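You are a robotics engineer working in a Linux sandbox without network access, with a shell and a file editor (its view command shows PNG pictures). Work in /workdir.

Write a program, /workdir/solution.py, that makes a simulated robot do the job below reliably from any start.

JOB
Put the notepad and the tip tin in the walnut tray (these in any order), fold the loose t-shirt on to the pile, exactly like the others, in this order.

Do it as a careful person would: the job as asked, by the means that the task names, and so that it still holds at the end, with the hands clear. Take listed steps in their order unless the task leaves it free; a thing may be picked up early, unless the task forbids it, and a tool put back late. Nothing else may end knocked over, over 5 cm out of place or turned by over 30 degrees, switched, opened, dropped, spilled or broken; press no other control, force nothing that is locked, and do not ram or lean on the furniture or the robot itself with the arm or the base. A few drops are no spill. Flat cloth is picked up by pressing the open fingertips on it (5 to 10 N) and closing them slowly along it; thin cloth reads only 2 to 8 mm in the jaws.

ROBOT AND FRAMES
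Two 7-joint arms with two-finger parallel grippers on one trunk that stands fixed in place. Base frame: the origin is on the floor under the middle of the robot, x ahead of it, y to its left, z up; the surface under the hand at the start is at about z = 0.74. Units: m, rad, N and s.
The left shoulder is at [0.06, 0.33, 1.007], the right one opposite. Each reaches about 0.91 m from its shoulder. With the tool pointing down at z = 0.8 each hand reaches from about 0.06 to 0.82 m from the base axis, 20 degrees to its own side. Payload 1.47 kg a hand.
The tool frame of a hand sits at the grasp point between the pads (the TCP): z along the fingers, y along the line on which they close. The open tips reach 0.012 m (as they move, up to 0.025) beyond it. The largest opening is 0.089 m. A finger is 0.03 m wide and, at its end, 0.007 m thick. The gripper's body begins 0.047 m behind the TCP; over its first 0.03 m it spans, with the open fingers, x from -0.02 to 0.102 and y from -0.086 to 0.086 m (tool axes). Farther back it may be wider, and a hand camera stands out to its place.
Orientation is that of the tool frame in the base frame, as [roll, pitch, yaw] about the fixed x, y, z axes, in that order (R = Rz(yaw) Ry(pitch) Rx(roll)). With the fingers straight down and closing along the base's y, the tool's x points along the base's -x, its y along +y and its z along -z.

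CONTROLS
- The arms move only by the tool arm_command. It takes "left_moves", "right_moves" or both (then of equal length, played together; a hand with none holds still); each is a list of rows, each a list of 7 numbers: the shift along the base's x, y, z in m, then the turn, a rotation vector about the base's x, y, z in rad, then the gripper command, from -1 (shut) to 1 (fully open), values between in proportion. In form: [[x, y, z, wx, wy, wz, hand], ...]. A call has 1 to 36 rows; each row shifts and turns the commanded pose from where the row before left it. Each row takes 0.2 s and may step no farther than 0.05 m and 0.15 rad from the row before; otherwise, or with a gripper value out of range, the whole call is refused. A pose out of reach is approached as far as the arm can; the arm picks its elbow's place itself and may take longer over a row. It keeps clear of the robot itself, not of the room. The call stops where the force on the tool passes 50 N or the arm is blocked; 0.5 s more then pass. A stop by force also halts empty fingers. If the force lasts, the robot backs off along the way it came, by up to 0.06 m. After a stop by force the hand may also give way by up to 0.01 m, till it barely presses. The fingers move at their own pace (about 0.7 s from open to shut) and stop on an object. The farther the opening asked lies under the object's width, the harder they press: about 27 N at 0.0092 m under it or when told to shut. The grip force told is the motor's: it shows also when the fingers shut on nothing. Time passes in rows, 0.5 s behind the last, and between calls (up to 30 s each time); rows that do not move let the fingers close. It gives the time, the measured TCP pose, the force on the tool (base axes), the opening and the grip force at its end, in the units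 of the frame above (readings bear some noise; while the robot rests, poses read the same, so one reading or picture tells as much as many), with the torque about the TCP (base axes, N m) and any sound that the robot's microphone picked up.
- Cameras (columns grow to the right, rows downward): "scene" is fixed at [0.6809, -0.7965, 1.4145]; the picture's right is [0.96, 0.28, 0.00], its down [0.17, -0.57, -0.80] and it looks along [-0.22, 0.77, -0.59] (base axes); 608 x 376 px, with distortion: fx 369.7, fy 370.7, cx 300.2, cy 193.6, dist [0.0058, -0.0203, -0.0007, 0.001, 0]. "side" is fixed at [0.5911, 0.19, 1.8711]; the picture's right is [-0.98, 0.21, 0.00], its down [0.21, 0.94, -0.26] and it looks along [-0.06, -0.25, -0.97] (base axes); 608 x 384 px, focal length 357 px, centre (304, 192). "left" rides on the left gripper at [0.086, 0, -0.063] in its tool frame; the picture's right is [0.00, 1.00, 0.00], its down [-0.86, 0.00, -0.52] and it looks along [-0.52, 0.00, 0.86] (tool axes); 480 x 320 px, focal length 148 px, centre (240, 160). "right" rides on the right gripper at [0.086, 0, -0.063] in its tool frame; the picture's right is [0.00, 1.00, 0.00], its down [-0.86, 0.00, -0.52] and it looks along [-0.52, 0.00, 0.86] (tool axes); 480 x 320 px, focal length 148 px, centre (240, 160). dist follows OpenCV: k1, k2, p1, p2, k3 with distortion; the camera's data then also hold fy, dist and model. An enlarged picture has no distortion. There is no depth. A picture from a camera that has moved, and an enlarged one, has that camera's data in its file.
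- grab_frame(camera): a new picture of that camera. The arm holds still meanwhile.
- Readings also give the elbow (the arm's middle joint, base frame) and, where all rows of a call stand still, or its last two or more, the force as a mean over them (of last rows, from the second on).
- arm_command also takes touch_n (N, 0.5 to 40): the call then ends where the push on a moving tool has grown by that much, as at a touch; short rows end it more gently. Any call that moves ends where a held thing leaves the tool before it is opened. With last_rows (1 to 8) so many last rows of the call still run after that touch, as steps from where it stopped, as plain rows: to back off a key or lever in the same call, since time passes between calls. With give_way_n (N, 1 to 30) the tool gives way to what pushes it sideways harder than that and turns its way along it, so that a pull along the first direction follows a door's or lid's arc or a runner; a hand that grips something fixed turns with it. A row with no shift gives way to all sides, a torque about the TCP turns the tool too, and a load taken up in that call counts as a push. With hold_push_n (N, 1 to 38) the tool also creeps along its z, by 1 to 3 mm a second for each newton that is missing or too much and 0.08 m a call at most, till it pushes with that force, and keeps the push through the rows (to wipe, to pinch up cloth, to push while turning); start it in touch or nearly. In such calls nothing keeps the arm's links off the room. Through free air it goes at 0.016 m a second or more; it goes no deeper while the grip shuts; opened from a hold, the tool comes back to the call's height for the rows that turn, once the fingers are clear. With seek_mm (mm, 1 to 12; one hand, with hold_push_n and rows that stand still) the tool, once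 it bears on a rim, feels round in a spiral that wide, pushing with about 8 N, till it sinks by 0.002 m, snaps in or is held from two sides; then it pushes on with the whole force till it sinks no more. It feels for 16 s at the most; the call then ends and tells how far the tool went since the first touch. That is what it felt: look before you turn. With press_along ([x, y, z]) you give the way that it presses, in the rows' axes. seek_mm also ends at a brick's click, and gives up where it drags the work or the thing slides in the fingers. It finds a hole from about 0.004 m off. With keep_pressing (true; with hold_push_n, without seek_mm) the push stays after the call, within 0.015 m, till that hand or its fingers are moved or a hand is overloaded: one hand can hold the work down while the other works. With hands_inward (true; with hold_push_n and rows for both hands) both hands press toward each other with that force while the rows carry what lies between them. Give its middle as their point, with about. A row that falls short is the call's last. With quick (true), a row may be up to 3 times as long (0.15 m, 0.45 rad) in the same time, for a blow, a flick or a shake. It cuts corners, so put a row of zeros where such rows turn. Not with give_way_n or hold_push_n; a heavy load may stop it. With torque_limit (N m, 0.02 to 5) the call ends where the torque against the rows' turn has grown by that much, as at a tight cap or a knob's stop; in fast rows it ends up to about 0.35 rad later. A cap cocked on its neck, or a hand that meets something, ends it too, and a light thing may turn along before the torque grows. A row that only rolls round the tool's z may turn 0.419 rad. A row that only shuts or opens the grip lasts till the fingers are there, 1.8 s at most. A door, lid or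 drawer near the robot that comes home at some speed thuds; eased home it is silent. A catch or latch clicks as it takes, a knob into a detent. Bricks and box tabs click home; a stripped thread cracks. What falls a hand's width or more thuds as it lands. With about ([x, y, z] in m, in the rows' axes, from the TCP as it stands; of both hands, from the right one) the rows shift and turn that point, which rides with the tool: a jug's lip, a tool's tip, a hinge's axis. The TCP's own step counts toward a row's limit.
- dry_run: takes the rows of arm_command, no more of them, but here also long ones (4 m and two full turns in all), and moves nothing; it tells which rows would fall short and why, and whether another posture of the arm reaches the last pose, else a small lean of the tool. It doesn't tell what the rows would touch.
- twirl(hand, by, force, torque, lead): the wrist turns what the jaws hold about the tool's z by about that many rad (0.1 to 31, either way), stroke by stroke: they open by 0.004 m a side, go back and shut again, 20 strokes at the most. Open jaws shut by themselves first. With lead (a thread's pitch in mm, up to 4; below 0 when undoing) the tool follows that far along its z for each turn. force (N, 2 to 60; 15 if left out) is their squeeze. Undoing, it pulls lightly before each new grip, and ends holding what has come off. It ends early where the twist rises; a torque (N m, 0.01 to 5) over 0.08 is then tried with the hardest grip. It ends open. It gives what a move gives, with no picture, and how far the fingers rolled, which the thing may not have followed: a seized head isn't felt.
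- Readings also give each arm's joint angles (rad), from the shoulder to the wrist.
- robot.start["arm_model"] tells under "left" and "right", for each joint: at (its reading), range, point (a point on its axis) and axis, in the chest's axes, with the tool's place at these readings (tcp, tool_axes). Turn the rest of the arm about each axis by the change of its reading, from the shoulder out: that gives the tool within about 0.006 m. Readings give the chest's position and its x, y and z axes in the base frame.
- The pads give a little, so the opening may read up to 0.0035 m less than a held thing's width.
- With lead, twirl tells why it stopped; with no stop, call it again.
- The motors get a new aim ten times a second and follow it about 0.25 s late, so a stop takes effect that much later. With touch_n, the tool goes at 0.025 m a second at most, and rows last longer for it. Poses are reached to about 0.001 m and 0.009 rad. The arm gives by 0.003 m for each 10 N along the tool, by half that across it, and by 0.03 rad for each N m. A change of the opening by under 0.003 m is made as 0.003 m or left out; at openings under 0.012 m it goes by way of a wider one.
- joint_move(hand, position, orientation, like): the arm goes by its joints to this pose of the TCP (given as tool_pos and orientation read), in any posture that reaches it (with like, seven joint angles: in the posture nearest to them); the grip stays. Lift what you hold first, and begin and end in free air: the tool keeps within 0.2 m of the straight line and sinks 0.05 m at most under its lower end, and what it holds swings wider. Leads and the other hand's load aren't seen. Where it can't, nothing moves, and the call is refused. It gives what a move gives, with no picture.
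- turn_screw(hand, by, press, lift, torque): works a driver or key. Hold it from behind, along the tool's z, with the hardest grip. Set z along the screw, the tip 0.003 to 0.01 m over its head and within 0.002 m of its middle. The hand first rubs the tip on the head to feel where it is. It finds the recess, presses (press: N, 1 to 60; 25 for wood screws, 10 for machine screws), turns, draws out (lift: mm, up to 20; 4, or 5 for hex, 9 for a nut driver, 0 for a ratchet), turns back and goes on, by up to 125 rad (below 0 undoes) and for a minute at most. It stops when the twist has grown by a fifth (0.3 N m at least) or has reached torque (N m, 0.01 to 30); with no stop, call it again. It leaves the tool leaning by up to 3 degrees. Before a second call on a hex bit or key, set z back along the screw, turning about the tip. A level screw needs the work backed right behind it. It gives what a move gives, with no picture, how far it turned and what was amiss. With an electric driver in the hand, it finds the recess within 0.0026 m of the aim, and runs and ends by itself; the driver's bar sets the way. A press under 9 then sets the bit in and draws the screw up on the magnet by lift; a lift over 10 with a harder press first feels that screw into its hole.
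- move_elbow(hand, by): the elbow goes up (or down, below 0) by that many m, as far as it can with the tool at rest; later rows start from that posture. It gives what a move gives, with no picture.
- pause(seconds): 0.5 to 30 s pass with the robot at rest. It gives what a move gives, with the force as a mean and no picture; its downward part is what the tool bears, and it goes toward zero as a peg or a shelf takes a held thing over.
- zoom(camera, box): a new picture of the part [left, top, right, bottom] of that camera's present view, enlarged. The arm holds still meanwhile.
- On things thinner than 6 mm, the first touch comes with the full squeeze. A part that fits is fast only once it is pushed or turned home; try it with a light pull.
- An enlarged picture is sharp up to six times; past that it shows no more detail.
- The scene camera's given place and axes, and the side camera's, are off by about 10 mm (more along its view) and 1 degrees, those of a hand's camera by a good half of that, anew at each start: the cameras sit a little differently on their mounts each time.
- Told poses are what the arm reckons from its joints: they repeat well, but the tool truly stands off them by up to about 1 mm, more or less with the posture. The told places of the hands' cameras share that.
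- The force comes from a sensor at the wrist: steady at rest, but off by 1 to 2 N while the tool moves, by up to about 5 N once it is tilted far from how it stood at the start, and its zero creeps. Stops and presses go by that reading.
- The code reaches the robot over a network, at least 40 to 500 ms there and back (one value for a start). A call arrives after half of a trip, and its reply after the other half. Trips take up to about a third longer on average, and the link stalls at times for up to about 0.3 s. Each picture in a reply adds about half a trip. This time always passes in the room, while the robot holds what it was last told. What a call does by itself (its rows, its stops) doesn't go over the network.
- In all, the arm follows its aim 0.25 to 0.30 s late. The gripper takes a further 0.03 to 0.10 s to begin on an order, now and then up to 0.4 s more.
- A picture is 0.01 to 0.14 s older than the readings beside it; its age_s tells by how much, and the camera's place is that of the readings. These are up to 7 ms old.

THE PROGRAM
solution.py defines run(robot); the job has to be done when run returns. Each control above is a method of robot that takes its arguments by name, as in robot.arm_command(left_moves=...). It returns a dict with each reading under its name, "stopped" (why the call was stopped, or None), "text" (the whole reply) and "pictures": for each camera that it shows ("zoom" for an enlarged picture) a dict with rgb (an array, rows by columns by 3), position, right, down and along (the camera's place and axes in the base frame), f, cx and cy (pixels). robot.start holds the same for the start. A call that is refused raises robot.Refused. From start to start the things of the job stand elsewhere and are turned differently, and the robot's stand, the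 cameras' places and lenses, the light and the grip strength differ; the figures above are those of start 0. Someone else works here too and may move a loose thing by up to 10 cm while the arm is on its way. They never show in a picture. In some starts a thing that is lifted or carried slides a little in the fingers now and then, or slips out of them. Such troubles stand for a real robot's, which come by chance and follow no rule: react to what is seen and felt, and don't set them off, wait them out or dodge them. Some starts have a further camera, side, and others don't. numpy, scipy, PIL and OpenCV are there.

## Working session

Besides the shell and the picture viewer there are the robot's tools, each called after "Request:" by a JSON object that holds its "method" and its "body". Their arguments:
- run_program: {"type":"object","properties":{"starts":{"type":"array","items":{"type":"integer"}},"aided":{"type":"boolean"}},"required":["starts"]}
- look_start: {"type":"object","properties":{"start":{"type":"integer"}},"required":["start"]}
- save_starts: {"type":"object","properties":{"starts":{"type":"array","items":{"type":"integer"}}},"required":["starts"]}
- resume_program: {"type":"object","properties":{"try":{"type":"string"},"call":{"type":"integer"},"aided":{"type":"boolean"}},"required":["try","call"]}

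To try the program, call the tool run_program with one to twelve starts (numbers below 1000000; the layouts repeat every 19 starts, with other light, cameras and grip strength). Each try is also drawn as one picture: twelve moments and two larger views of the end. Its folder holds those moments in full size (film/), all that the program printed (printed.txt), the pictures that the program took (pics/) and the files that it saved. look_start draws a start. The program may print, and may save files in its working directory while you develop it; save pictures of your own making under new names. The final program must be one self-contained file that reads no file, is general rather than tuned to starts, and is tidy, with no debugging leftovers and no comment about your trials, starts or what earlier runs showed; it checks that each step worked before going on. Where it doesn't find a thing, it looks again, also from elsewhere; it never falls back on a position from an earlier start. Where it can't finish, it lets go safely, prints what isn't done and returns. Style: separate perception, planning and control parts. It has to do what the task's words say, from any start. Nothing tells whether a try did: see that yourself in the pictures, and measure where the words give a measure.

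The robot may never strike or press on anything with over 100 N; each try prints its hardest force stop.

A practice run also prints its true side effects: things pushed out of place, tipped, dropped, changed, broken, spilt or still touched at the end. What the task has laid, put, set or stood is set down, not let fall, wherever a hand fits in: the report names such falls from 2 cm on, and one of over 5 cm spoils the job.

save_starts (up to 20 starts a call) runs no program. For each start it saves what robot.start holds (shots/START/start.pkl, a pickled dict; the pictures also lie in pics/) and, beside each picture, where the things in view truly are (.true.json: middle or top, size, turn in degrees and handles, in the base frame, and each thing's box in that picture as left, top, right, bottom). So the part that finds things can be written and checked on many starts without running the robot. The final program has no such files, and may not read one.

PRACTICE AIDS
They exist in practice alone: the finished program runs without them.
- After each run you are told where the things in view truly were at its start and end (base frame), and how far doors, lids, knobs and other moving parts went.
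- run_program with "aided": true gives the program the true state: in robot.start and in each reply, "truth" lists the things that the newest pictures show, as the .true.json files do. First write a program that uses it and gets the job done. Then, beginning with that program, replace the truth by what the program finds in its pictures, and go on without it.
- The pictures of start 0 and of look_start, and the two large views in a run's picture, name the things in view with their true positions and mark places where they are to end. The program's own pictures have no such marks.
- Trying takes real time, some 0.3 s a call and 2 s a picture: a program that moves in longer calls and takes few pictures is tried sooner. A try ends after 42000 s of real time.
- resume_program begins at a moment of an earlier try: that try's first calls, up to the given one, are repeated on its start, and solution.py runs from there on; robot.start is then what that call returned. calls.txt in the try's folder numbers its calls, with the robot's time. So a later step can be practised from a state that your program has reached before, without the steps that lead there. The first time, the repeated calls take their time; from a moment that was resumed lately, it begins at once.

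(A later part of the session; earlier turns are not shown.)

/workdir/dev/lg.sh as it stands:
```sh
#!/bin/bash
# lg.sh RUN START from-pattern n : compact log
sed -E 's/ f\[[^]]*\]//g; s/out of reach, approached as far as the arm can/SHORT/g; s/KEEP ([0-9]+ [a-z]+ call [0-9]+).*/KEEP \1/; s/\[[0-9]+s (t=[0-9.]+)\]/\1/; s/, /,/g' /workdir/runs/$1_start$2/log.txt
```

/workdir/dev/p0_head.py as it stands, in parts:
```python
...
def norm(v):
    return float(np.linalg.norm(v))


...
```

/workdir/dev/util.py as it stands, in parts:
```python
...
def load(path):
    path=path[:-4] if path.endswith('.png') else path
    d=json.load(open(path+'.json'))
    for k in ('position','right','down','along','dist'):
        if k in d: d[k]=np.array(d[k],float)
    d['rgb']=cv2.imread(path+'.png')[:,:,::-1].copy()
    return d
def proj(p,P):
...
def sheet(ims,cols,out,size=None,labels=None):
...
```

View /workdir/tmp/a.png

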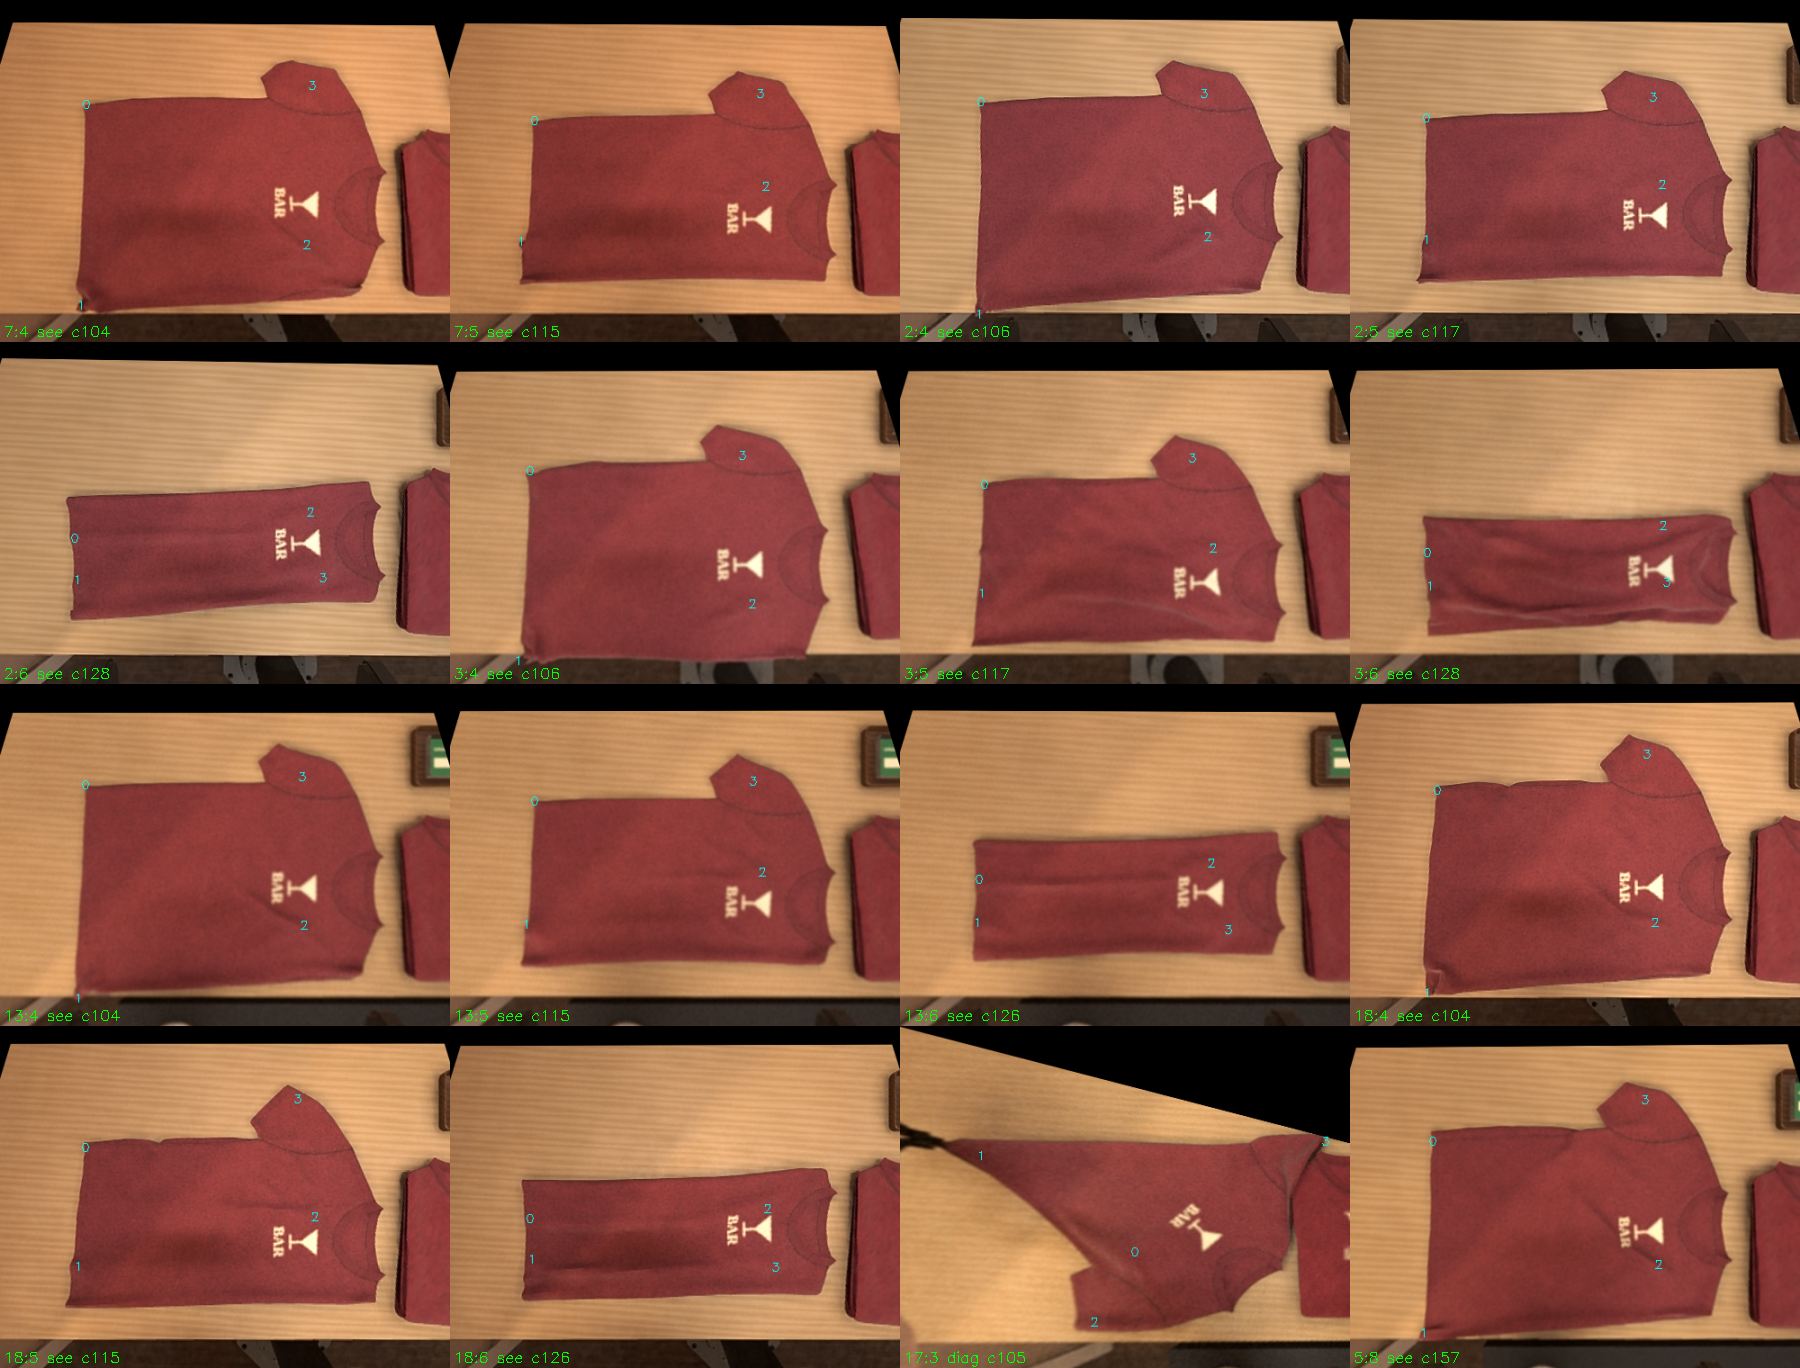

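```bash
cd /workdir; cat tmp/air.py; cat tmp/mock.py; for s in 2 3 5 13 18; do echo "== $s"; dev/lg.sh 017 $s | sed -n '/ cross /,/MISHAP/p' | grep -v SNAP | cut -c1-170 | head -32; done
```

```text
def run(robot):
    global CROSS_INSET, CROSS_TILT
    arms=Arms(robot); out=open('air.txt','w')
    for h in (RIGHT,LEFT): arms.park(h)
    def dry(name,paths,pace=(0.25,0.6)):
        st=in_steps({h:arms.pose(h) for h in paths},paths,pace); n=len(st[LEFT])
        try: t=arms.call('dry_run',**arms.rows(st))['text']
        except Mishap as e: t='fall short '+str(e)
        m=re.search(r'short: row (\d+)',t)
        print('  ',name,n,'ok' if 'fall short' not in t else (t.replace('would fall short','').replace('\n',' ')[:200], [st[h][int(m[1])-1].position.round(2).tolist() for h in st] if m else ''),file=out,flush=True)
        return 'fall short' not in t
    for lay,near,yaw in ((7,.28,.05),(10,.23,0),(2,.33,-.03),(3,.374,.12),(8,.376,0),(17,.18,.05),(14,.28,0),(13,.18,.07)):
        b=Bench.__new__(Bench); b.arms=arms; b.pile_top=0.78; b.pile=Box(np.array(PILES[lay]),PILE_SIZE,yaw); b.table=Table(near,PILES[lay][1]+1.1)
        f=Folding(arms,b); f.see(); print(lay,[np.round(arms.readings[h+'_joint angles'],2).tolist() for h in HANDS],file=out)
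        y=f.beside+0.1; far=min(near+0.54,farthest_x(RIGHT,y,1.25),farthest_x(LEFT,y+0.585,1.3))
        for lyaw in (ALONG_X,-ALONG_X):
            yaws={RIGHT:ALONG_X,LEFT:lyaw+0.6}; x=near+0.2; y0=min(f.beside+0.06,0.11)
            yd=min(f.beside+0.03,SHOULDER[RIGHT][1]+reach_left(RIGHT,near,0.78,0.83)-0.35); end=min(near+(0.47 if yd>f.beside else 0.41),farthest_x(RIGHT,yd,0.8),farthest_x(LEFT,yd+0.78,0.8)); xs=max(end-0.45,0.2)
            L=[carrying(LEFT,p,lyaw) for p in ((x,y0+0.2,1.3),(x,y0+0.08,1.62),(x,y0,1.57),(x,y0+0.3,1.37),(x,y0+0.66,1.13),(xs+0.06,yd+0.73,1.25),(xs,yd+0.77,1.2),(end,yd+0.77,0.8))]
            dry(f'line+diag {lyaw:.1f} end {end:.2f}',{LEFT:L})
            for start in far-np.arange(0,0.1,0.015):
                pts=side_lay(start,y,0.585); pts[RIGHT].insert(0,(near+0.25,y,1.3)); pts[LEFT].insert(0,(near+0.25,y+0.585,1.35))
                if dry(f'side {lyaw:.1f} {start-near:.3f}',paths_of(pts,yaws)): break
        for CROSS_INSET,CROSS_TILT in ((0.045,0.3),(0.06,0.0)):
            S=Strip.__new__(Strip); S.length=0.68; S.axis=Box(np.array([min(near+0.23,far-0.3),f.beside+0.7]),PILE_SIZE,np.pi/2+0.05); S.sides=lambda q:np.array([[0.13],[0.13]])
            shift=next((s for s in np.arange(0,0.35,0.02) if cross_stances(S,s)),None); st=cross_stances(S,shift+(0.03 if shift else 0))
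            print('  shift',shift,[(s.xy.round(2),round(s.yaw,2),round(s.lean,2)) for s in st.values()],file=out)
            hold=CrossHold(st,norm(st[LEFT].xy-st[RIGHT].xy)); mid=(st[LEFT].xy+st[RIGHT].xy)/2; a=hold.angle
            for o in np.arange(0.205,0.12,-0.012):
                if dry(f'cross {CROSS_INSET} {CROSS_TILT} {o:.3f}',hold.paths([(at(mid,0.77),a,0),(at(mid-(0,0.05),1.05),a+0.1,CROSS_TILT/2),(at(mid-(0,0.13),1.19),a+0.5,CROSS_TILT)]+pile_lay(b.pile,0.78,mid,o))): break
import sys, os
os.chdir('/workdir/tmp/mk')
exec(open('/workdir/solution.py').read())
R='/workdir/runs/'
class Mock:
    class Refused(Exception): pass
    def __init__(s, d):
        s.p={h:np.array([0.36,SHOULDER[h][1],1.3]) for h in HANDS}; s.R={h:tool_axes(0,0.5) for h in HANDS}; s.w={h:0.089 for h in HANDS}; s.t=0; s.d=d
        s.start=s.reply(); s.state=0
    def reply(s,**k):
        r=dict(stopped=None,text='',t=round(s.t,1))
        for h in HANDS: r.update({h+'_tool_pos':s.p[h].tolist(),h+'_orientation':Rotation.from_matrix(s.R[h]).as_euler('xyz').tolist(),h+'_width':max(s.w[h],0.007),h+'_ft_force':[0,0,0]})
        r.update(k); return r
    def joint_move(s,hand,position,orientation,like): s.p[hand]=np.array(position); s.R[hand]=Rotation.from_euler('xyz',orientation).as_matrix(); return s.reply()
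    def arm_command(s,left_moves=None,right_moves=None,quick=False,touch_n=None,hold_push_n=None,**k):
        rows={h:m for h,m in ((LEFT,left_moves),(RIGHT,right_moves)) if m}; n=len(next(iter(rows.values()))); assert all(len(m)==n for m in rows.values()) and n<=36
        was=dict(s.w); worst={h:1 for h in rows}; stop=None
        for i in range(n):
            for h,m in rows.items():
                r=np.array(m[i]); assert norm(r[:3])<=0.05*(3 if quick else 1) and norm(r[3:6])<=0.15*(3 if quick else 1)
                s.p[h]=s.p[h]+r[:3]; s.R[h]=Rotation.from_rotvec(r[3:6]).as_matrix()@s.R[h]; s.w[h]=(r[6]+1)/2*0.089
                worst[h]=min(worst[h],slack(h,s.p[h],s.R[h]))
            s.t+=0.2
            if touch_n and len(rows)==2 and (i>=n*0.45): stop='as was asked'; break
        s.t+=0.9
        for h in rows:
            if worst[h]<0.002: print('  short',COUNT[0]+1,h,round(worst[h],3),s.p[h].round(2))
        if any(was[h]==0 and s.w[h]>0 for h in rows) or (s.state==0 and s.p[LEFT][2]>1.5): s.state+=1
        return s.reply(stopped=stop)
    def dry_run(s,**k): return dict(text='',stopped=None)
    def grab_frame(s,camera): return s.reply()
    def zoom(s,camera,box):
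        k=pickle.load(open(R+f'014_start10/'+SEQ.pop(0)+'.pkl','rb')); s.arms.mounts=k['mounts']
        return s.reply(pictures={'zoom':k['picture']})
k=pickle.load(open(R+'014_start10/k10_before.pkl','rb'))
SEQ='k02_see k02_see k03_line k04_diag k05_line k06_diag k07_see k08_see k09_see k10_before k11_see k12_after'.split()
m=Mock(0); a=m.arms=Arms(m); a.mounts=k['mounts']; b=Bench.__new__(Bench); b.arms=a; b.pile_top=0.78; b.pile=Box(**k['pile']); b.table=Table(**k['table'])
print(fold_shirt(a,b), m.t, SEQ)
s=Spreading(a,b)
for att,seq in ((1,'k07_see k07_see k06_diag k06_diag'),(2,'k11_see k04_diag k04_diag'),(1,'k11_see k04_diag k04_diag k05_line k05_line')):
    SEQ=seq.split(); s.take_corner(att); print(SEQ); s.let_go()
F=Folding(a,b); c=find_cloth(View('left',pickle.load(open(R+'014_start10/k09_see.pkl','rb'))['picture'],k['mounts']['left']),b.pile); sh=find_collar(c); st=Strip.of(sh)
st.axis.centre=st.axis.centre+0; SEQ=['k09_see']; cs=cross_stances; cross_stances=lambda s,x=0: x>0.01 and cs(s,x); print(F.within_reach(sh,st).axis, st.axis)
== 2
    cross {'left': Stance(xy=([0.646,0.25 ]),yaw=0.0646,lean=0.0),'right': Stance(xy=([0.489,0.24 ]),yaw=0.0646,lean=0.25)}
    KEEP 7 before call 129
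130 t=214.4  | [0.647,0.25,0.823] w0.0497 | [0.488,0.241,0.827] w0.0500
131 t=216.4  | [0.645,0.249,0.769] w0.0500 | [0.49,0.238,0.772] w0.0500
132 t=219.9  | [0.647,0.25,0.769] w0.0088 | [0.493,0.24,0.772] w0.0073
133 t=221.0  | [0.644,0.25,0.778] w0.0080 | [0.492,0.239,0.779] w0.0066
134 t=224.8  | [0.634,0.157,1.189] w0.0073 | [0.501,0.073,1.19] w0.0066
135 t=226.1 touch | [0.642,0.162,1.188] w0.0073 | [0.494,0.068,1.191] w0.0063
136 t=228.2  | [0.637,0.159,1.192] w0.0066 | [0.497,0.071,1.189] w0.0063
    tilt 0.0
138 t=230.9  | [0.638,0.16,1.189] w0.0066 | [0.497,0.069,1.19] w0.0063
    tilt 0.5
140 t=233.2  | [0.638,0.159,1.19] w0.0066 | [0.496,0.072,1.19] w0.0063
    tilt 0.25
142 [3953s t=None]  left hand would fall short: row 7,8 (row 7: the arm is stretched; short by 0.01 m and 0.052 rad; another posture of the arm reaches the last pose) | [
    dry left hand would fall short: row 7,8 (row 7: the arm is stretched; short by 0.01 m and 0.052 rad; another posture of the arm reaches the last pose)
143 [3959s t=None]  every row is in reach | [0.638,0.159,1.19] w0.0066 | [0.496,0.072,1.19] w0.0063
    dry ok
    gap 0.1670 out [ 0.193 -0.008  0.39 ] [ 0.88  -0.47  -0.064] [ 0.514  0.46  -0.724]
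144 t=238.3  | [0.766,-0.215,1.17] w0.0049 | [0.76,-0.383,1.171] w0.0059
    MISHAP the cloth is not in the fingers
== 3
    cross {'left': Stance(xy=([0.634,0.271]),yaw=0.0341,lean=0.0),'right': Stance(xy=([0.485,0.266]),yaw=0.0341,lean=0.25)}
    KEEP 7 before call 129
130 t=227.3  | [0.634,0.27,0.82] w0.0497 | [0.485,0.266,0.822] w0.0501
131 t=228.9  | [0.634,0.272,0.773] w0.0497 | [0.487,0.268,0.777] w0.0501
132 t=233.0  | [0.636,0.271,0.769] w0.0023 | [0.491,0.269,0.771] w0.0068
133 t=234.6  | [0.634,0.272,0.778] w0.0023 | [0.489,0.266,0.777] w0.0068
134 t=236.8  | [0.634,0.272,0.878] w0.0501 | [0.489,0.266,0.777] w0.0068
135 t=238.0  | [0.634,0.271,0.82] w0.0501 | [0.489,0.266,0.777] w0.0068
136 t=239.1  | [0.635,0.271,0.772] w0.0501 | [0.489,0.266,0.777] w0.0068
137 t=246.9  | [0.637,0.27,0.769] w0.0072 | [0.489,0.266,0.777] w0.0068
138 t=247.8  | [0.635,0.271,0.779] w0.0072 | [0.489,0.266,0.777] w0.0068
139 t=251.2  | [0.624,0.177,1.19] w0.0068 | [0.496,0.101,1.19] w0.0064
140 t=252.7 touch | [0.634,0.184,1.19] w0.0068 | [0.485,0.095,1.19] w0.0064
141 t=253.9  | [0.632,0.181,1.19] w0.0068 | [0.489,0.097,1.191] w0.0064
    tilt 0.0
143 t=255.9  | [0.631,0.18,1.19] w0.0068 | [0.488,0.096,1.189] w0.0064
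    tilt 0.5
145 t=257.0  | [0.631,0.182,1.19] w0.0068 | [0.488,0.097,1.191] w0.0064
    tilt 0.3
147 [4214s t=None]  every row is in reach | [0.631,0.182,1.19] w0.0068 | [0.488,0.097,1.191] w0.0064
    dry ok
    gap 0.1661 out [0.204 0.022 0.39 ] [ 0.922 -0.381 -0.062] [ 0.656  0.598 -0.461]
148 t=261.7  | [0.81,-0.153,1.169] w0.0064 | [0.83,-0.319,1.169] w0.0048
    MISHAP the cloth is not in the fingers
== 5
    cross {'left': Stance(xy=([0.467,0.271]),yaw=0.0410,lean=0.0),'right': Stance(xy=([0.335,0.266]),yaw=0.0410,lean=0.25)}
    KEEP 11 before call 180
181 t=345.6  | [0.468,0.271,0.822] w0.0499 | [0.331,0.268,0.824] w0.0495
182 t=346.7  | [0.468,0.271,0.771] w0.0499 | [0.332,0.267,0.774] w0.0495
183 t=351.1  | [0.471,0.27,0.77] w0.0051 | [0.335,0.268,0.772] w0.0039
184 t=352.0  | [0.468,0.271,0.78] w0.0051 | [0.333,0.267,0.782] w0.0039
185 t=354.3  right hand SHORT: row 6 (row 6: the arm would meet the other arm; short by 0.033 m and 0.0 rad) | [0.466,0.271,0.779] w0.0051 | [0.332,0.263,0.849] w0.0495
186 t=355.2  right hand SHORT: row 1 (row 1: the arm would meet the other arm; short by 0.056 m and 0.0 rad) | [0.466,0.271,0.779] w0.0051 | [0.332,0.263,0.848] w0.0495
187 t=356.4  | [0.468,0.271,0.78] w0.0051 | [0.331,0.268,0.774] w0.0495
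188 t=360.5  | [0.468,0.272,0.78] w0.0051 | [0.333,0.269,0.772] w0.0066
189 t=361.4  | [0.469,0.271,0.782] w0.0051 | [0.331,0.267,0.779] w0.0066
190 t=364.4  | [0.455,0.174,1.186] w0.0051 | [0.348,0.104,1.193] w0.0066
191 t=366.1 touch | [0.467,0.18,1.186] w0.0051 | [0.337,0.096,1.195] w0.0066
192 t=367.2  | [0.464,0.177,1.19] w0.0051 | [0.338,0.1,1.19] w0.0066
    tilt 0.0
194 t=369.1  | [0.464,0.177,1.19] w0.0051 | [0.338,0.101,1.19] w0.0062
    tilt 0.5
196 t=370.8  | [0.464,0.176,1.191] w0.0051 | [0.338,0.101,1.19] w0.0062
    tilt 0.25
198 [5856s t=None]  every row is in reach | [0.464,0.176,1.191] w0.0051 | [0.338,0.101,1.19] w0.0062
    dry ok
    gap 0.1471 out [0.205 0.002 0.39 ] [ 0.627 -0.241 -0.741] [-0.005  0.479 -0.878]
199 t=375.2  | [0.607,-0.188,1.169] w0.0047 | [0.608,-0.335,1.171] w0.0062
    MISHAP the cloth is not in the fingers
== 13
    cross {'left': Stance(xy=([0.459,0.231]),yaw=0.0278,lean=0.0),'right': Stance(xy=([0.348,0.228]),yaw=0.0278,lean=0.25)}
    KEEP 7 before call 127
128 t=230.0  | [0.466,0.239,0.822] w0.0497 | [0.347,0.22,0.821] w0.0499
129 t=232.2  | [0.466,0.241,0.772] w0.0497 | [0.349,0.219,0.77] w0.0504
130 t=233.7 stopped in row 1 (left hand): the force on the tool passed its limit at 61 N (the readings are from after the stop) (hand on the other arm); the commanded pos
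    MISHAP a move ended early (stopped in row 1 (left hand): the force on the tool passed its limit at 61 N (the readings are from after the stop) (hand on the other arm)
== 18
    cross {'left': Stance(xy=([0.594,0.295]),yaw=0.0360,lean=0.0),'right': Stance(xy=([0.428,0.289]),yaw=0.0360,lean=0.25)}
    KEEP 7 before call 127
128 t=249.7  | [0.593,0.294,0.821] w0.0500 | [0.428,0.289,0.822] w0.0500
129 t=250.9  | [0.594,0.296,0.771] w0.0500 | [0.427,0.289,0.775] w0.0500
130 t=259.1  | [0.596,0.296,0.77] w0.0070 | [0.431,0.292,0.771] w0.0089
131 t=260.8  | [0.594,0.296,0.78] w0.0063 | [0.431,0.29,0.779] w0.0033
132 t=263.2  right hand SHORT: row 6 (row 6: the arm would meet the other arm; short by 0.004 m and 0.0 rad) | [0.594,0.296,0.78] w0.0063 | [0.418,0.289,0.872] w0.0496
133 t=264.3  right hand SHORT: row 1 (row 1: the arm would meet the other arm; short by 0.031 m and 0.0 rad) | [0.594,0.296,0.78] w0.0063 | [0.418,0.289,0.873] w0.0496
134 t=265.7  | [0.594,0.296,0.78] w0.0063 | [0.429,0.29,0.777] w0.0496
135 t=269.8  | [0.594,0.296,0.78] w0.0063 | [0.431,0.292,0.771] w0.0048
136 t=270.9  | [0.594,0.296,0.78] w0.0063 | [0.43,0.29,0.779] w0.0048
137 t=273.3  right hand SHORT: row 6 (row 6: the arm would meet the other arm; short by 0.006 m and 0.0 rad) | [0.594,0.296,0.78] w0.0063 | [0.418,0.289,0.872] w0.0500
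138 t=274.4  right hand SHORT: row 1 (row 1: the arm would meet the other arm; short by 0.032 m and 0.0 rad) | [0.594,0.296,0.78] w0.0063 | [0.419,0.289,0.872] w0.0500
139 t=275.8  | [0.594,0.296,0.78] w0.0063 | [0.428,0.29,0.776] w0.0500
140 t=279.3  | [0.594,0.296,0.78] w0.0063 | [0.431,0.291,0.771] w0.0078
141 t=280.4  | [0.594,0.296,0.78] w0.0063 | [0.431,0.29,0.779] w0.0078
142 t=283.6  | [0.582,0.204,1.189] w0.0059 | [0.439,0.119,1.19] w0.0070
143 t=285.3 touch | [0.593,0.211,1.189] w0.0059 | [0.428,0.113,1.189] w0.0070
144 t=286.5  | [0.59,0.209,1.19] w0.0059 | [0.432,0.115,1.19] w0.0070
    tilt 0.0
146 t=289.3  | [0.59,0.209,1.19] w0.0052 | [0.432,0.115,1.191] w0.0070
    tilt 0.5
148 t=291.6  | [0.59,0.21,1.191] w0.0048 | [0.43,0.116,1.19] w0.0070
    tilt 0
    MISHAP the cloth is not in the fingers
```

```bash
cd /workdir; python3 - <<'E'
import pickle
for f in ('k01_see','k07_before','k09_after'):
    k=pickle.load(open(f'runs/017_start10/{f}.pkl','rb'))
    for t in k['truth']:
        if 'shirt' in t['name']: print(f,t)
E
ls runs/017_start10/pics | tail -12; ls runs/017_start2/pics | grep scene; ls runs/017_start3/pics | grep scene
```

```text
k01_see {'name': 'staff t-shirt', 'centre': [0.455, 0.106, 0.784], 'corners': [[0.596, 0.161, 0.747], [0.458, 0.248, 0.748], [0.332, 0.112, 0.775], [0.489, -0.016, 0.748]], 'top_z': 0.857, 'own_corners': [[0.468, 0.038, 0.741], [0.458, 0.248, 0.748], [0.514, 0.162, 0.741], [0.505, 0.123, 0.741]], 'lies_open': 0.14, 'neck': [0.525, 0.178, 0.741]}
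k01_see {'name': 'folded red t-shirt', 'centre': [0.457, -0.308, 0.769], 'size': [0.286, 0.372, 0.02], 'yaw': -89.0, 'tilt': 0, 'foot_top_z': [0.76, 0.779]}
k01_see {'name': 'folded red t-shirt', 'centre': [0.463, -0.316, 0.749], 'size': [0.286, 0.372, 0.02], 'yaw': -92.0, 'tilt': 0, 'foot_top_z': [0.736, 0.762]}
k07_before {'name': 'staff t-shirt', 'centre': [0.467, 0.171, 0.747], 'corners': [[0.619, -0.12, 0.756], [0.57, 0.541, 0.744], [0.314, 0.535, 0.742], [0.353, -0.121, 0.75]], 'top_z': 0.769, 'own_corners': [[0.498, 0.526, 0.742], [0.366, 0.519, 0.742], [0.549, 0.01, 0.741], [0.408, -0.026, 0.745]], 'lies_open': 0.5, 'neck': [0.489, -0.131, 0.742]}
k07_before {'name': 'folded red t-shirt', 'centre': [0.457, -0.308, 0.769], 'size': [0.286, 0.372, 0.02], 'yaw': -89.0, 'tilt': 0, 'foot_top_z': [0.76, 0.779]}
k07_before {'name': 'folded red t-shirt', 'centre': [0.463, -0.316, 0.749], 'size': [0.286, 0.372, 0.02], 'yaw': -92.0, 'tilt': 0, 'foot_top_z': [0.736, 0.762]}
k09_after {'name': 'staff t-shirt', 'centre': [0.435, -0.296, 0.79], 'corners': [[0.596, -0.137, 0.774], [0.276, -0.173, 0.806], [0.276, -0.44, 0.799], [0.591, -0.46, 0.781]], 'top_z': 0.82, 'own_corners': [[0.563, -0.178, 0.79], [0.578, -0.354, 0.792], [0.513, -0.3, 0.784], [0.558, -0.283, 0.786]], 'lies_open': 0.31, 'neck': [0.621, -0.303, 0.781]}
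k09_after {'name': 'folded red t-shirt', 'centre': [0.457, -0.308, 0.769], 'size': [0.286, 0.372, 0.02], 'yaw': -89.0, 'tilt': 0, 'foot_top_z': [0.76, 0.779]}
k09_after {'name': 'folded red t-shirt', 'centre': [0.463, -0.316, 0.749], 'size': [0.286, 0.372, 0.02], 'yaw': -92.0, 'tilt': 0, 'foot_top_z': [0.736, 0.762]}
171_scene.json
171_scene.png
173_scene.json
173_scene.png
175_scene.json
175_scene.png
178_scene.json
178_scene.png
184_zoom.json
184_zoom.png
185_zoom.json
185_zoom.png
000_scene.json
000_scene.png
166_scene.json
166_scene.png
168_scene.json
168_scene.png
170_scene.json
170_scene.png
174_scene.json
174_scene.png
000_scene.json
000_scene.png
171_scene.json
171_scene.png
173_scene.json
173_scene.png
175_scene.json
175_scene.png
178_scene.json
178_scene.png
```

```bash
cd /workdir; python3 - <<'E'
import sys,glob,cv2,json,numpy as np
sys.path.insert(0,'dev'); from util import *
import re
ims=[];labs=[]
for s in (10,2,3,5):
    fs=sorted(glob.glob(f'runs/017_start{s}/pics/*_scene.png'))[1:]
    cs=re.findall(r"SNAP call \d+ .*?'centre': \[(.*?)\]",open(f'runs/017_start{s}/log.txt').read())
    for f,c in zip(fs,cs):
        p=load(f); u,v=proj(p,np.array(eval(c))+(0,0,0.05)).astype(int)
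        im=np.pad(cv2.imread(f),((150,150),(150,150),(0,0)))[v+30:v+270,u+30:u+270]
        ims.append(cv2.resize(im,None,fx=1.8,fy=1.8,interpolation=cv2.INTER_CUBIC)); labs.append(f'{s} '+f[-13:-10])
sheet(ims,4,'tmp/a.png',labels=labs)
E
```

```text
(no output)
```

View /workdir/tmp/a.png

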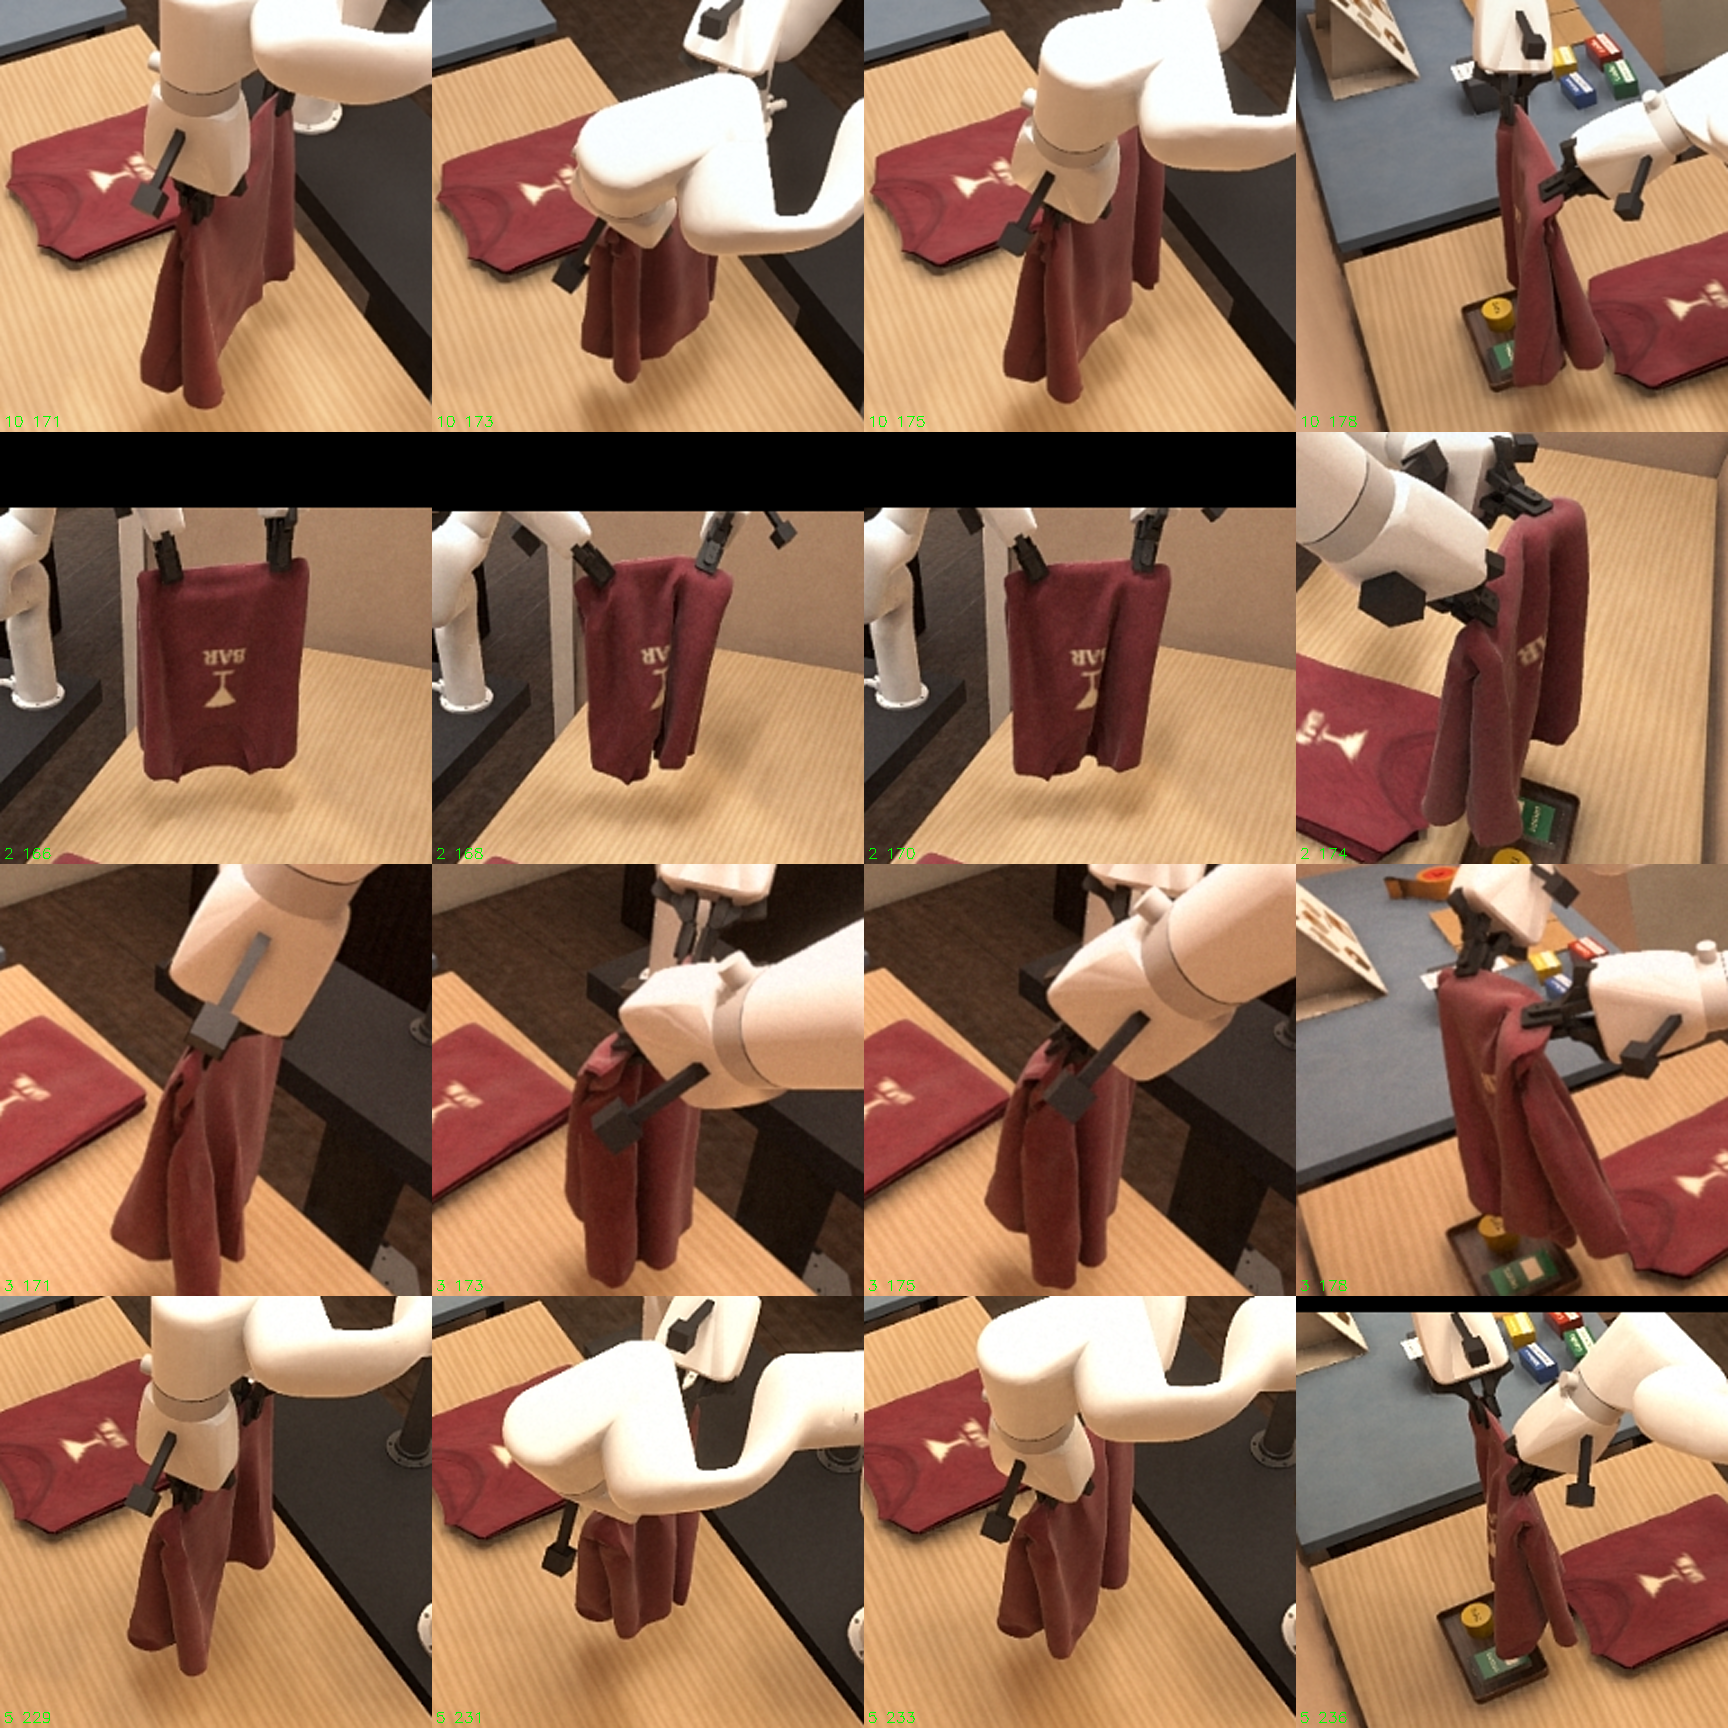

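```bash
cd /workdir; cat > tmp/sn.py <<'E'
import re,sys,glob,numpy as np
np.set_printoptions(precision=3,suppress=True,linewidth=200)
for d in sorted(glob.glob(f'runs/{sys.argv[1]}_start*')):
    L=open(d+'/log.txt').read().split('\n'); hands=None; tag=''
    for l in L:
        m=re.findall(r'\| (\[.*?\]) w',l)
        if len(m)==2: hands=np.array([eval(q) for q in m])
        if 'VARIANT' in l: var=l.strip()
        if l.strip().startswith('tilt'): tag=l.strip()
        if 'SNAP' in l and '{' in l:
            t=eval(l[l.index('{'):]); mid=hands.mean(0); u=hands[0]-hands[1]; g=np.linalg.norm(u); u/=g; n=np.cross(u,(0,0,1))
            f=lambda P:((np.array(P)-mid)@np.array([u,n,(0,0,1)]).T)
            print(var,tag,'gap %.3f'%g,'own',f(t['own_corners']).round(3).tolist(),'neck',f(t['neck']),'ext',f(t['corners'])[:,0]); tag='far'
E
python3 tmp/sn.py 017
```

```text
VARIANT 10 0.035 0.2 tilt 0.0 gap 0.201 own [[0.128, -0.015, -0.311], [-0.059, 0.003, -0.328], [0.004, -0.012, -0.251], [0.004, 0.015, -0.291]] neck [-0.001  0.019 -0.35 ] ext [ 0.15   0.152 -0.116 -0.135]
VARIANT 10 0.035 0.2 tilt 0.5 gap 0.199 own [[0.07, 0.003, -0.307], [-0.026, 0.004, -0.309], [0.006, -0.014, -0.235], [-0.005, 0.028, -0.274]] neck [-0.017  0.055 -0.333] ext [ 0.088  0.129 -0.087 -0.122]
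VARIANT 10 0.035 0.2 tilt 0.2 gap 0.201 own [[0.105, -0.005, -0.313], [-0.056, 0.007, -0.321], [-0.002, -0.006, -0.249], [0.005, 0.026, -0.288]] neck [-0.014  0.036 -0.346] ext [ 0.126  0.14  -0.099 -0.126]
VARIANT 10 0.035 0.2 far gap 0.201 own [[0.111, 0.032, -0.302], [-0.046, 0.032, -0.32], [0.003, 0.026, -0.248], [0.024, 0.061, -0.277]] neck [ 0.015  0.071 -0.333] ext [ 0.133  0.146 -0.129 -0.118]
VARIANT 18 0.05 0 tilt 0.0 gap 0.184 own [[0.094, -0.004, -0.33], [-0.079, -0.01, -0.321], [0.001, 0.014, -0.248], [0.009, 0.011, -0.287]] neck [-0.03   0.021 -0.345] ext [ 0.124  0.138 -0.11  -0.156]
VARIANT 18 0.05 0 tilt 0.5 gap 0.184 own [[0.035, -0.011, -0.317], [-0.017, 0.003, -0.303], [0.005, 0.013, -0.23], [0.007, 0.016, -0.27]] neck [-0.047  0.054 -0.328] ext [ 0.062  0.117 -0.036 -0.126]
VARIANT 18 0.05 0 tilt 0 gap 0.186 own [[0.098, -0.011, -0.332], [-0.087, -0.014, -0.323], [-0.009, 0.014, -0.251], [0.025, 0.016, -0.292]] neck [-0.03   0.023 -0.347] ext [ 0.127  0.135 -0.123 -0.145]
VARIANT 2 0.05 0.25 tilt 0.0 gap 0.165 own [[0.078, -0.003, -0.332], [-0.089, -0.003, -0.338], [-0.027, -0.015, -0.257], [-0.03, 0.016, -0.28]] neck [-0.008  0.018 -0.358] ext [ 0.143  0.139 -0.132 -0.132]
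VARIANT 2 0.05 0.25 tilt 0.5 gap 0.168 own [[0.055, -0.022, -0.318], [-0.024, 0.014, -0.326], [-0.016, 0.005, -0.24], [0.005, 0.036, -0.266]] neck [ 0.013  0.016 -0.34 ] ext [ 0.079  0.119 -0.096 -0.118]
VARIANT 2 0.05 0.25 tilt 0.25 gap 0.167 own [[0.057, -0.014, -0.328], [-0.053, -0.006, -0.335], [-0.025, -0.004, -0.252], [-0.01, 0.028, -0.279]] neck [ 0.008  0.02  -0.353] ext [ 0.104  0.119 -0.098 -0.114]
VARIANT 2 0.05 0.25 far gap 0.168 own [[0.075, 0.015, -0.308], [-0.05, 0.018, -0.335], [-0.022, 0.017, -0.261], [0.007, 0.044, -0.263]] neck [ 0.033  0.03  -0.331] ext [ 0.099  0.12  -0.103 -0.11 ]
VARIANT 2 0.05 0.25 tilt 0.0 gap 0.166 own [[0.084, -0.003, -0.328], [-0.071, 0.001, -0.35], [-0.019, -0.007, -0.287], [-0.033, 0.022, -0.261]] neck [ 0.026  0.022 -0.362] ext [ 0.089  0.14  -0.122 -0.108]
VARIANT 2 0.05 0.25 tilt 0.5 gap 0.166 own [[0.051, 0.003, -0.314], [-0.052, -0.007, -0.342], [-0.004, -0.018, -0.276], [-0.014, 0.015, -0.249]] neck [ 0.04  -0.005 -0.345] ext [ 0.117  0.06  -0.108 -0.079]
VARIANT 2 0.05 0.25 tilt 0.3 gap 0.166 own [[0.053, 0.003, -0.323], [-0.058, 0.002, -0.345], [-0.011, -0.011, -0.282], [-0.018, 0.019, -0.256]] neck [ 0.031  0.001 -0.355] ext [ 0.115  0.104 -0.117 -0.092]
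VARIANT 2 0.05 0.25 far gap 0.167 own [[0.068, 0.019, -0.307], [-0.061, 0.027, -0.337], [-0.011, 0.006, -0.271], [-0.018, 0.037, -0.24]] neck [ 0.033  0.02  -0.335] ext [-0.094  0.111  0.136 -0.108]
VARIANT 5 0.06 0.25 tilt 0.0 gap 0.148 own [[0.079, -0.017, -0.33], [-0.09, -0.01, -0.328], [0.004, -0.007, -0.254], [-0.037, 0.019, -0.273]] neck [ 0.004  0.022 -0.356] ext [ 0.121  0.123 -0.11  -0.138]
VARIANT 5 0.06 0.25 tilt 0.5 gap 0.147 own [[0.009, -0.025, -0.317], [-0.025, -0.008, -0.317], [-0.005, -0.008, -0.242], [-0.029, 0.049, -0.26]] neck [-0.013  0.037 -0.343] ext [ 0.051  0.112 -0.057 -0.116]
VARIANT 5 0.06 0.25 tilt 0.25 gap 0.147 own [[0.037, -0.023, -0.326], [-0.047, -0.015, -0.327], [0.004, -0.01, -0.25], [-0.029, 0.039, -0.272]] neck [-0.003  0.036 -0.354] ext [ 0.089  0.115 -0.084 -0.114]
VARIANT 5 0.06 0.25 far gap 0.147 own [[0.046, 0.005, -0.324], [-0.037, 0.0, -0.326], [0.01, 0.007, -0.249], [-0.02, 0.055, -0.27]] neck [ 0.005  0.055 -0.349] ext [ 0.075  0.12  -0.05  -0.12 ]
```

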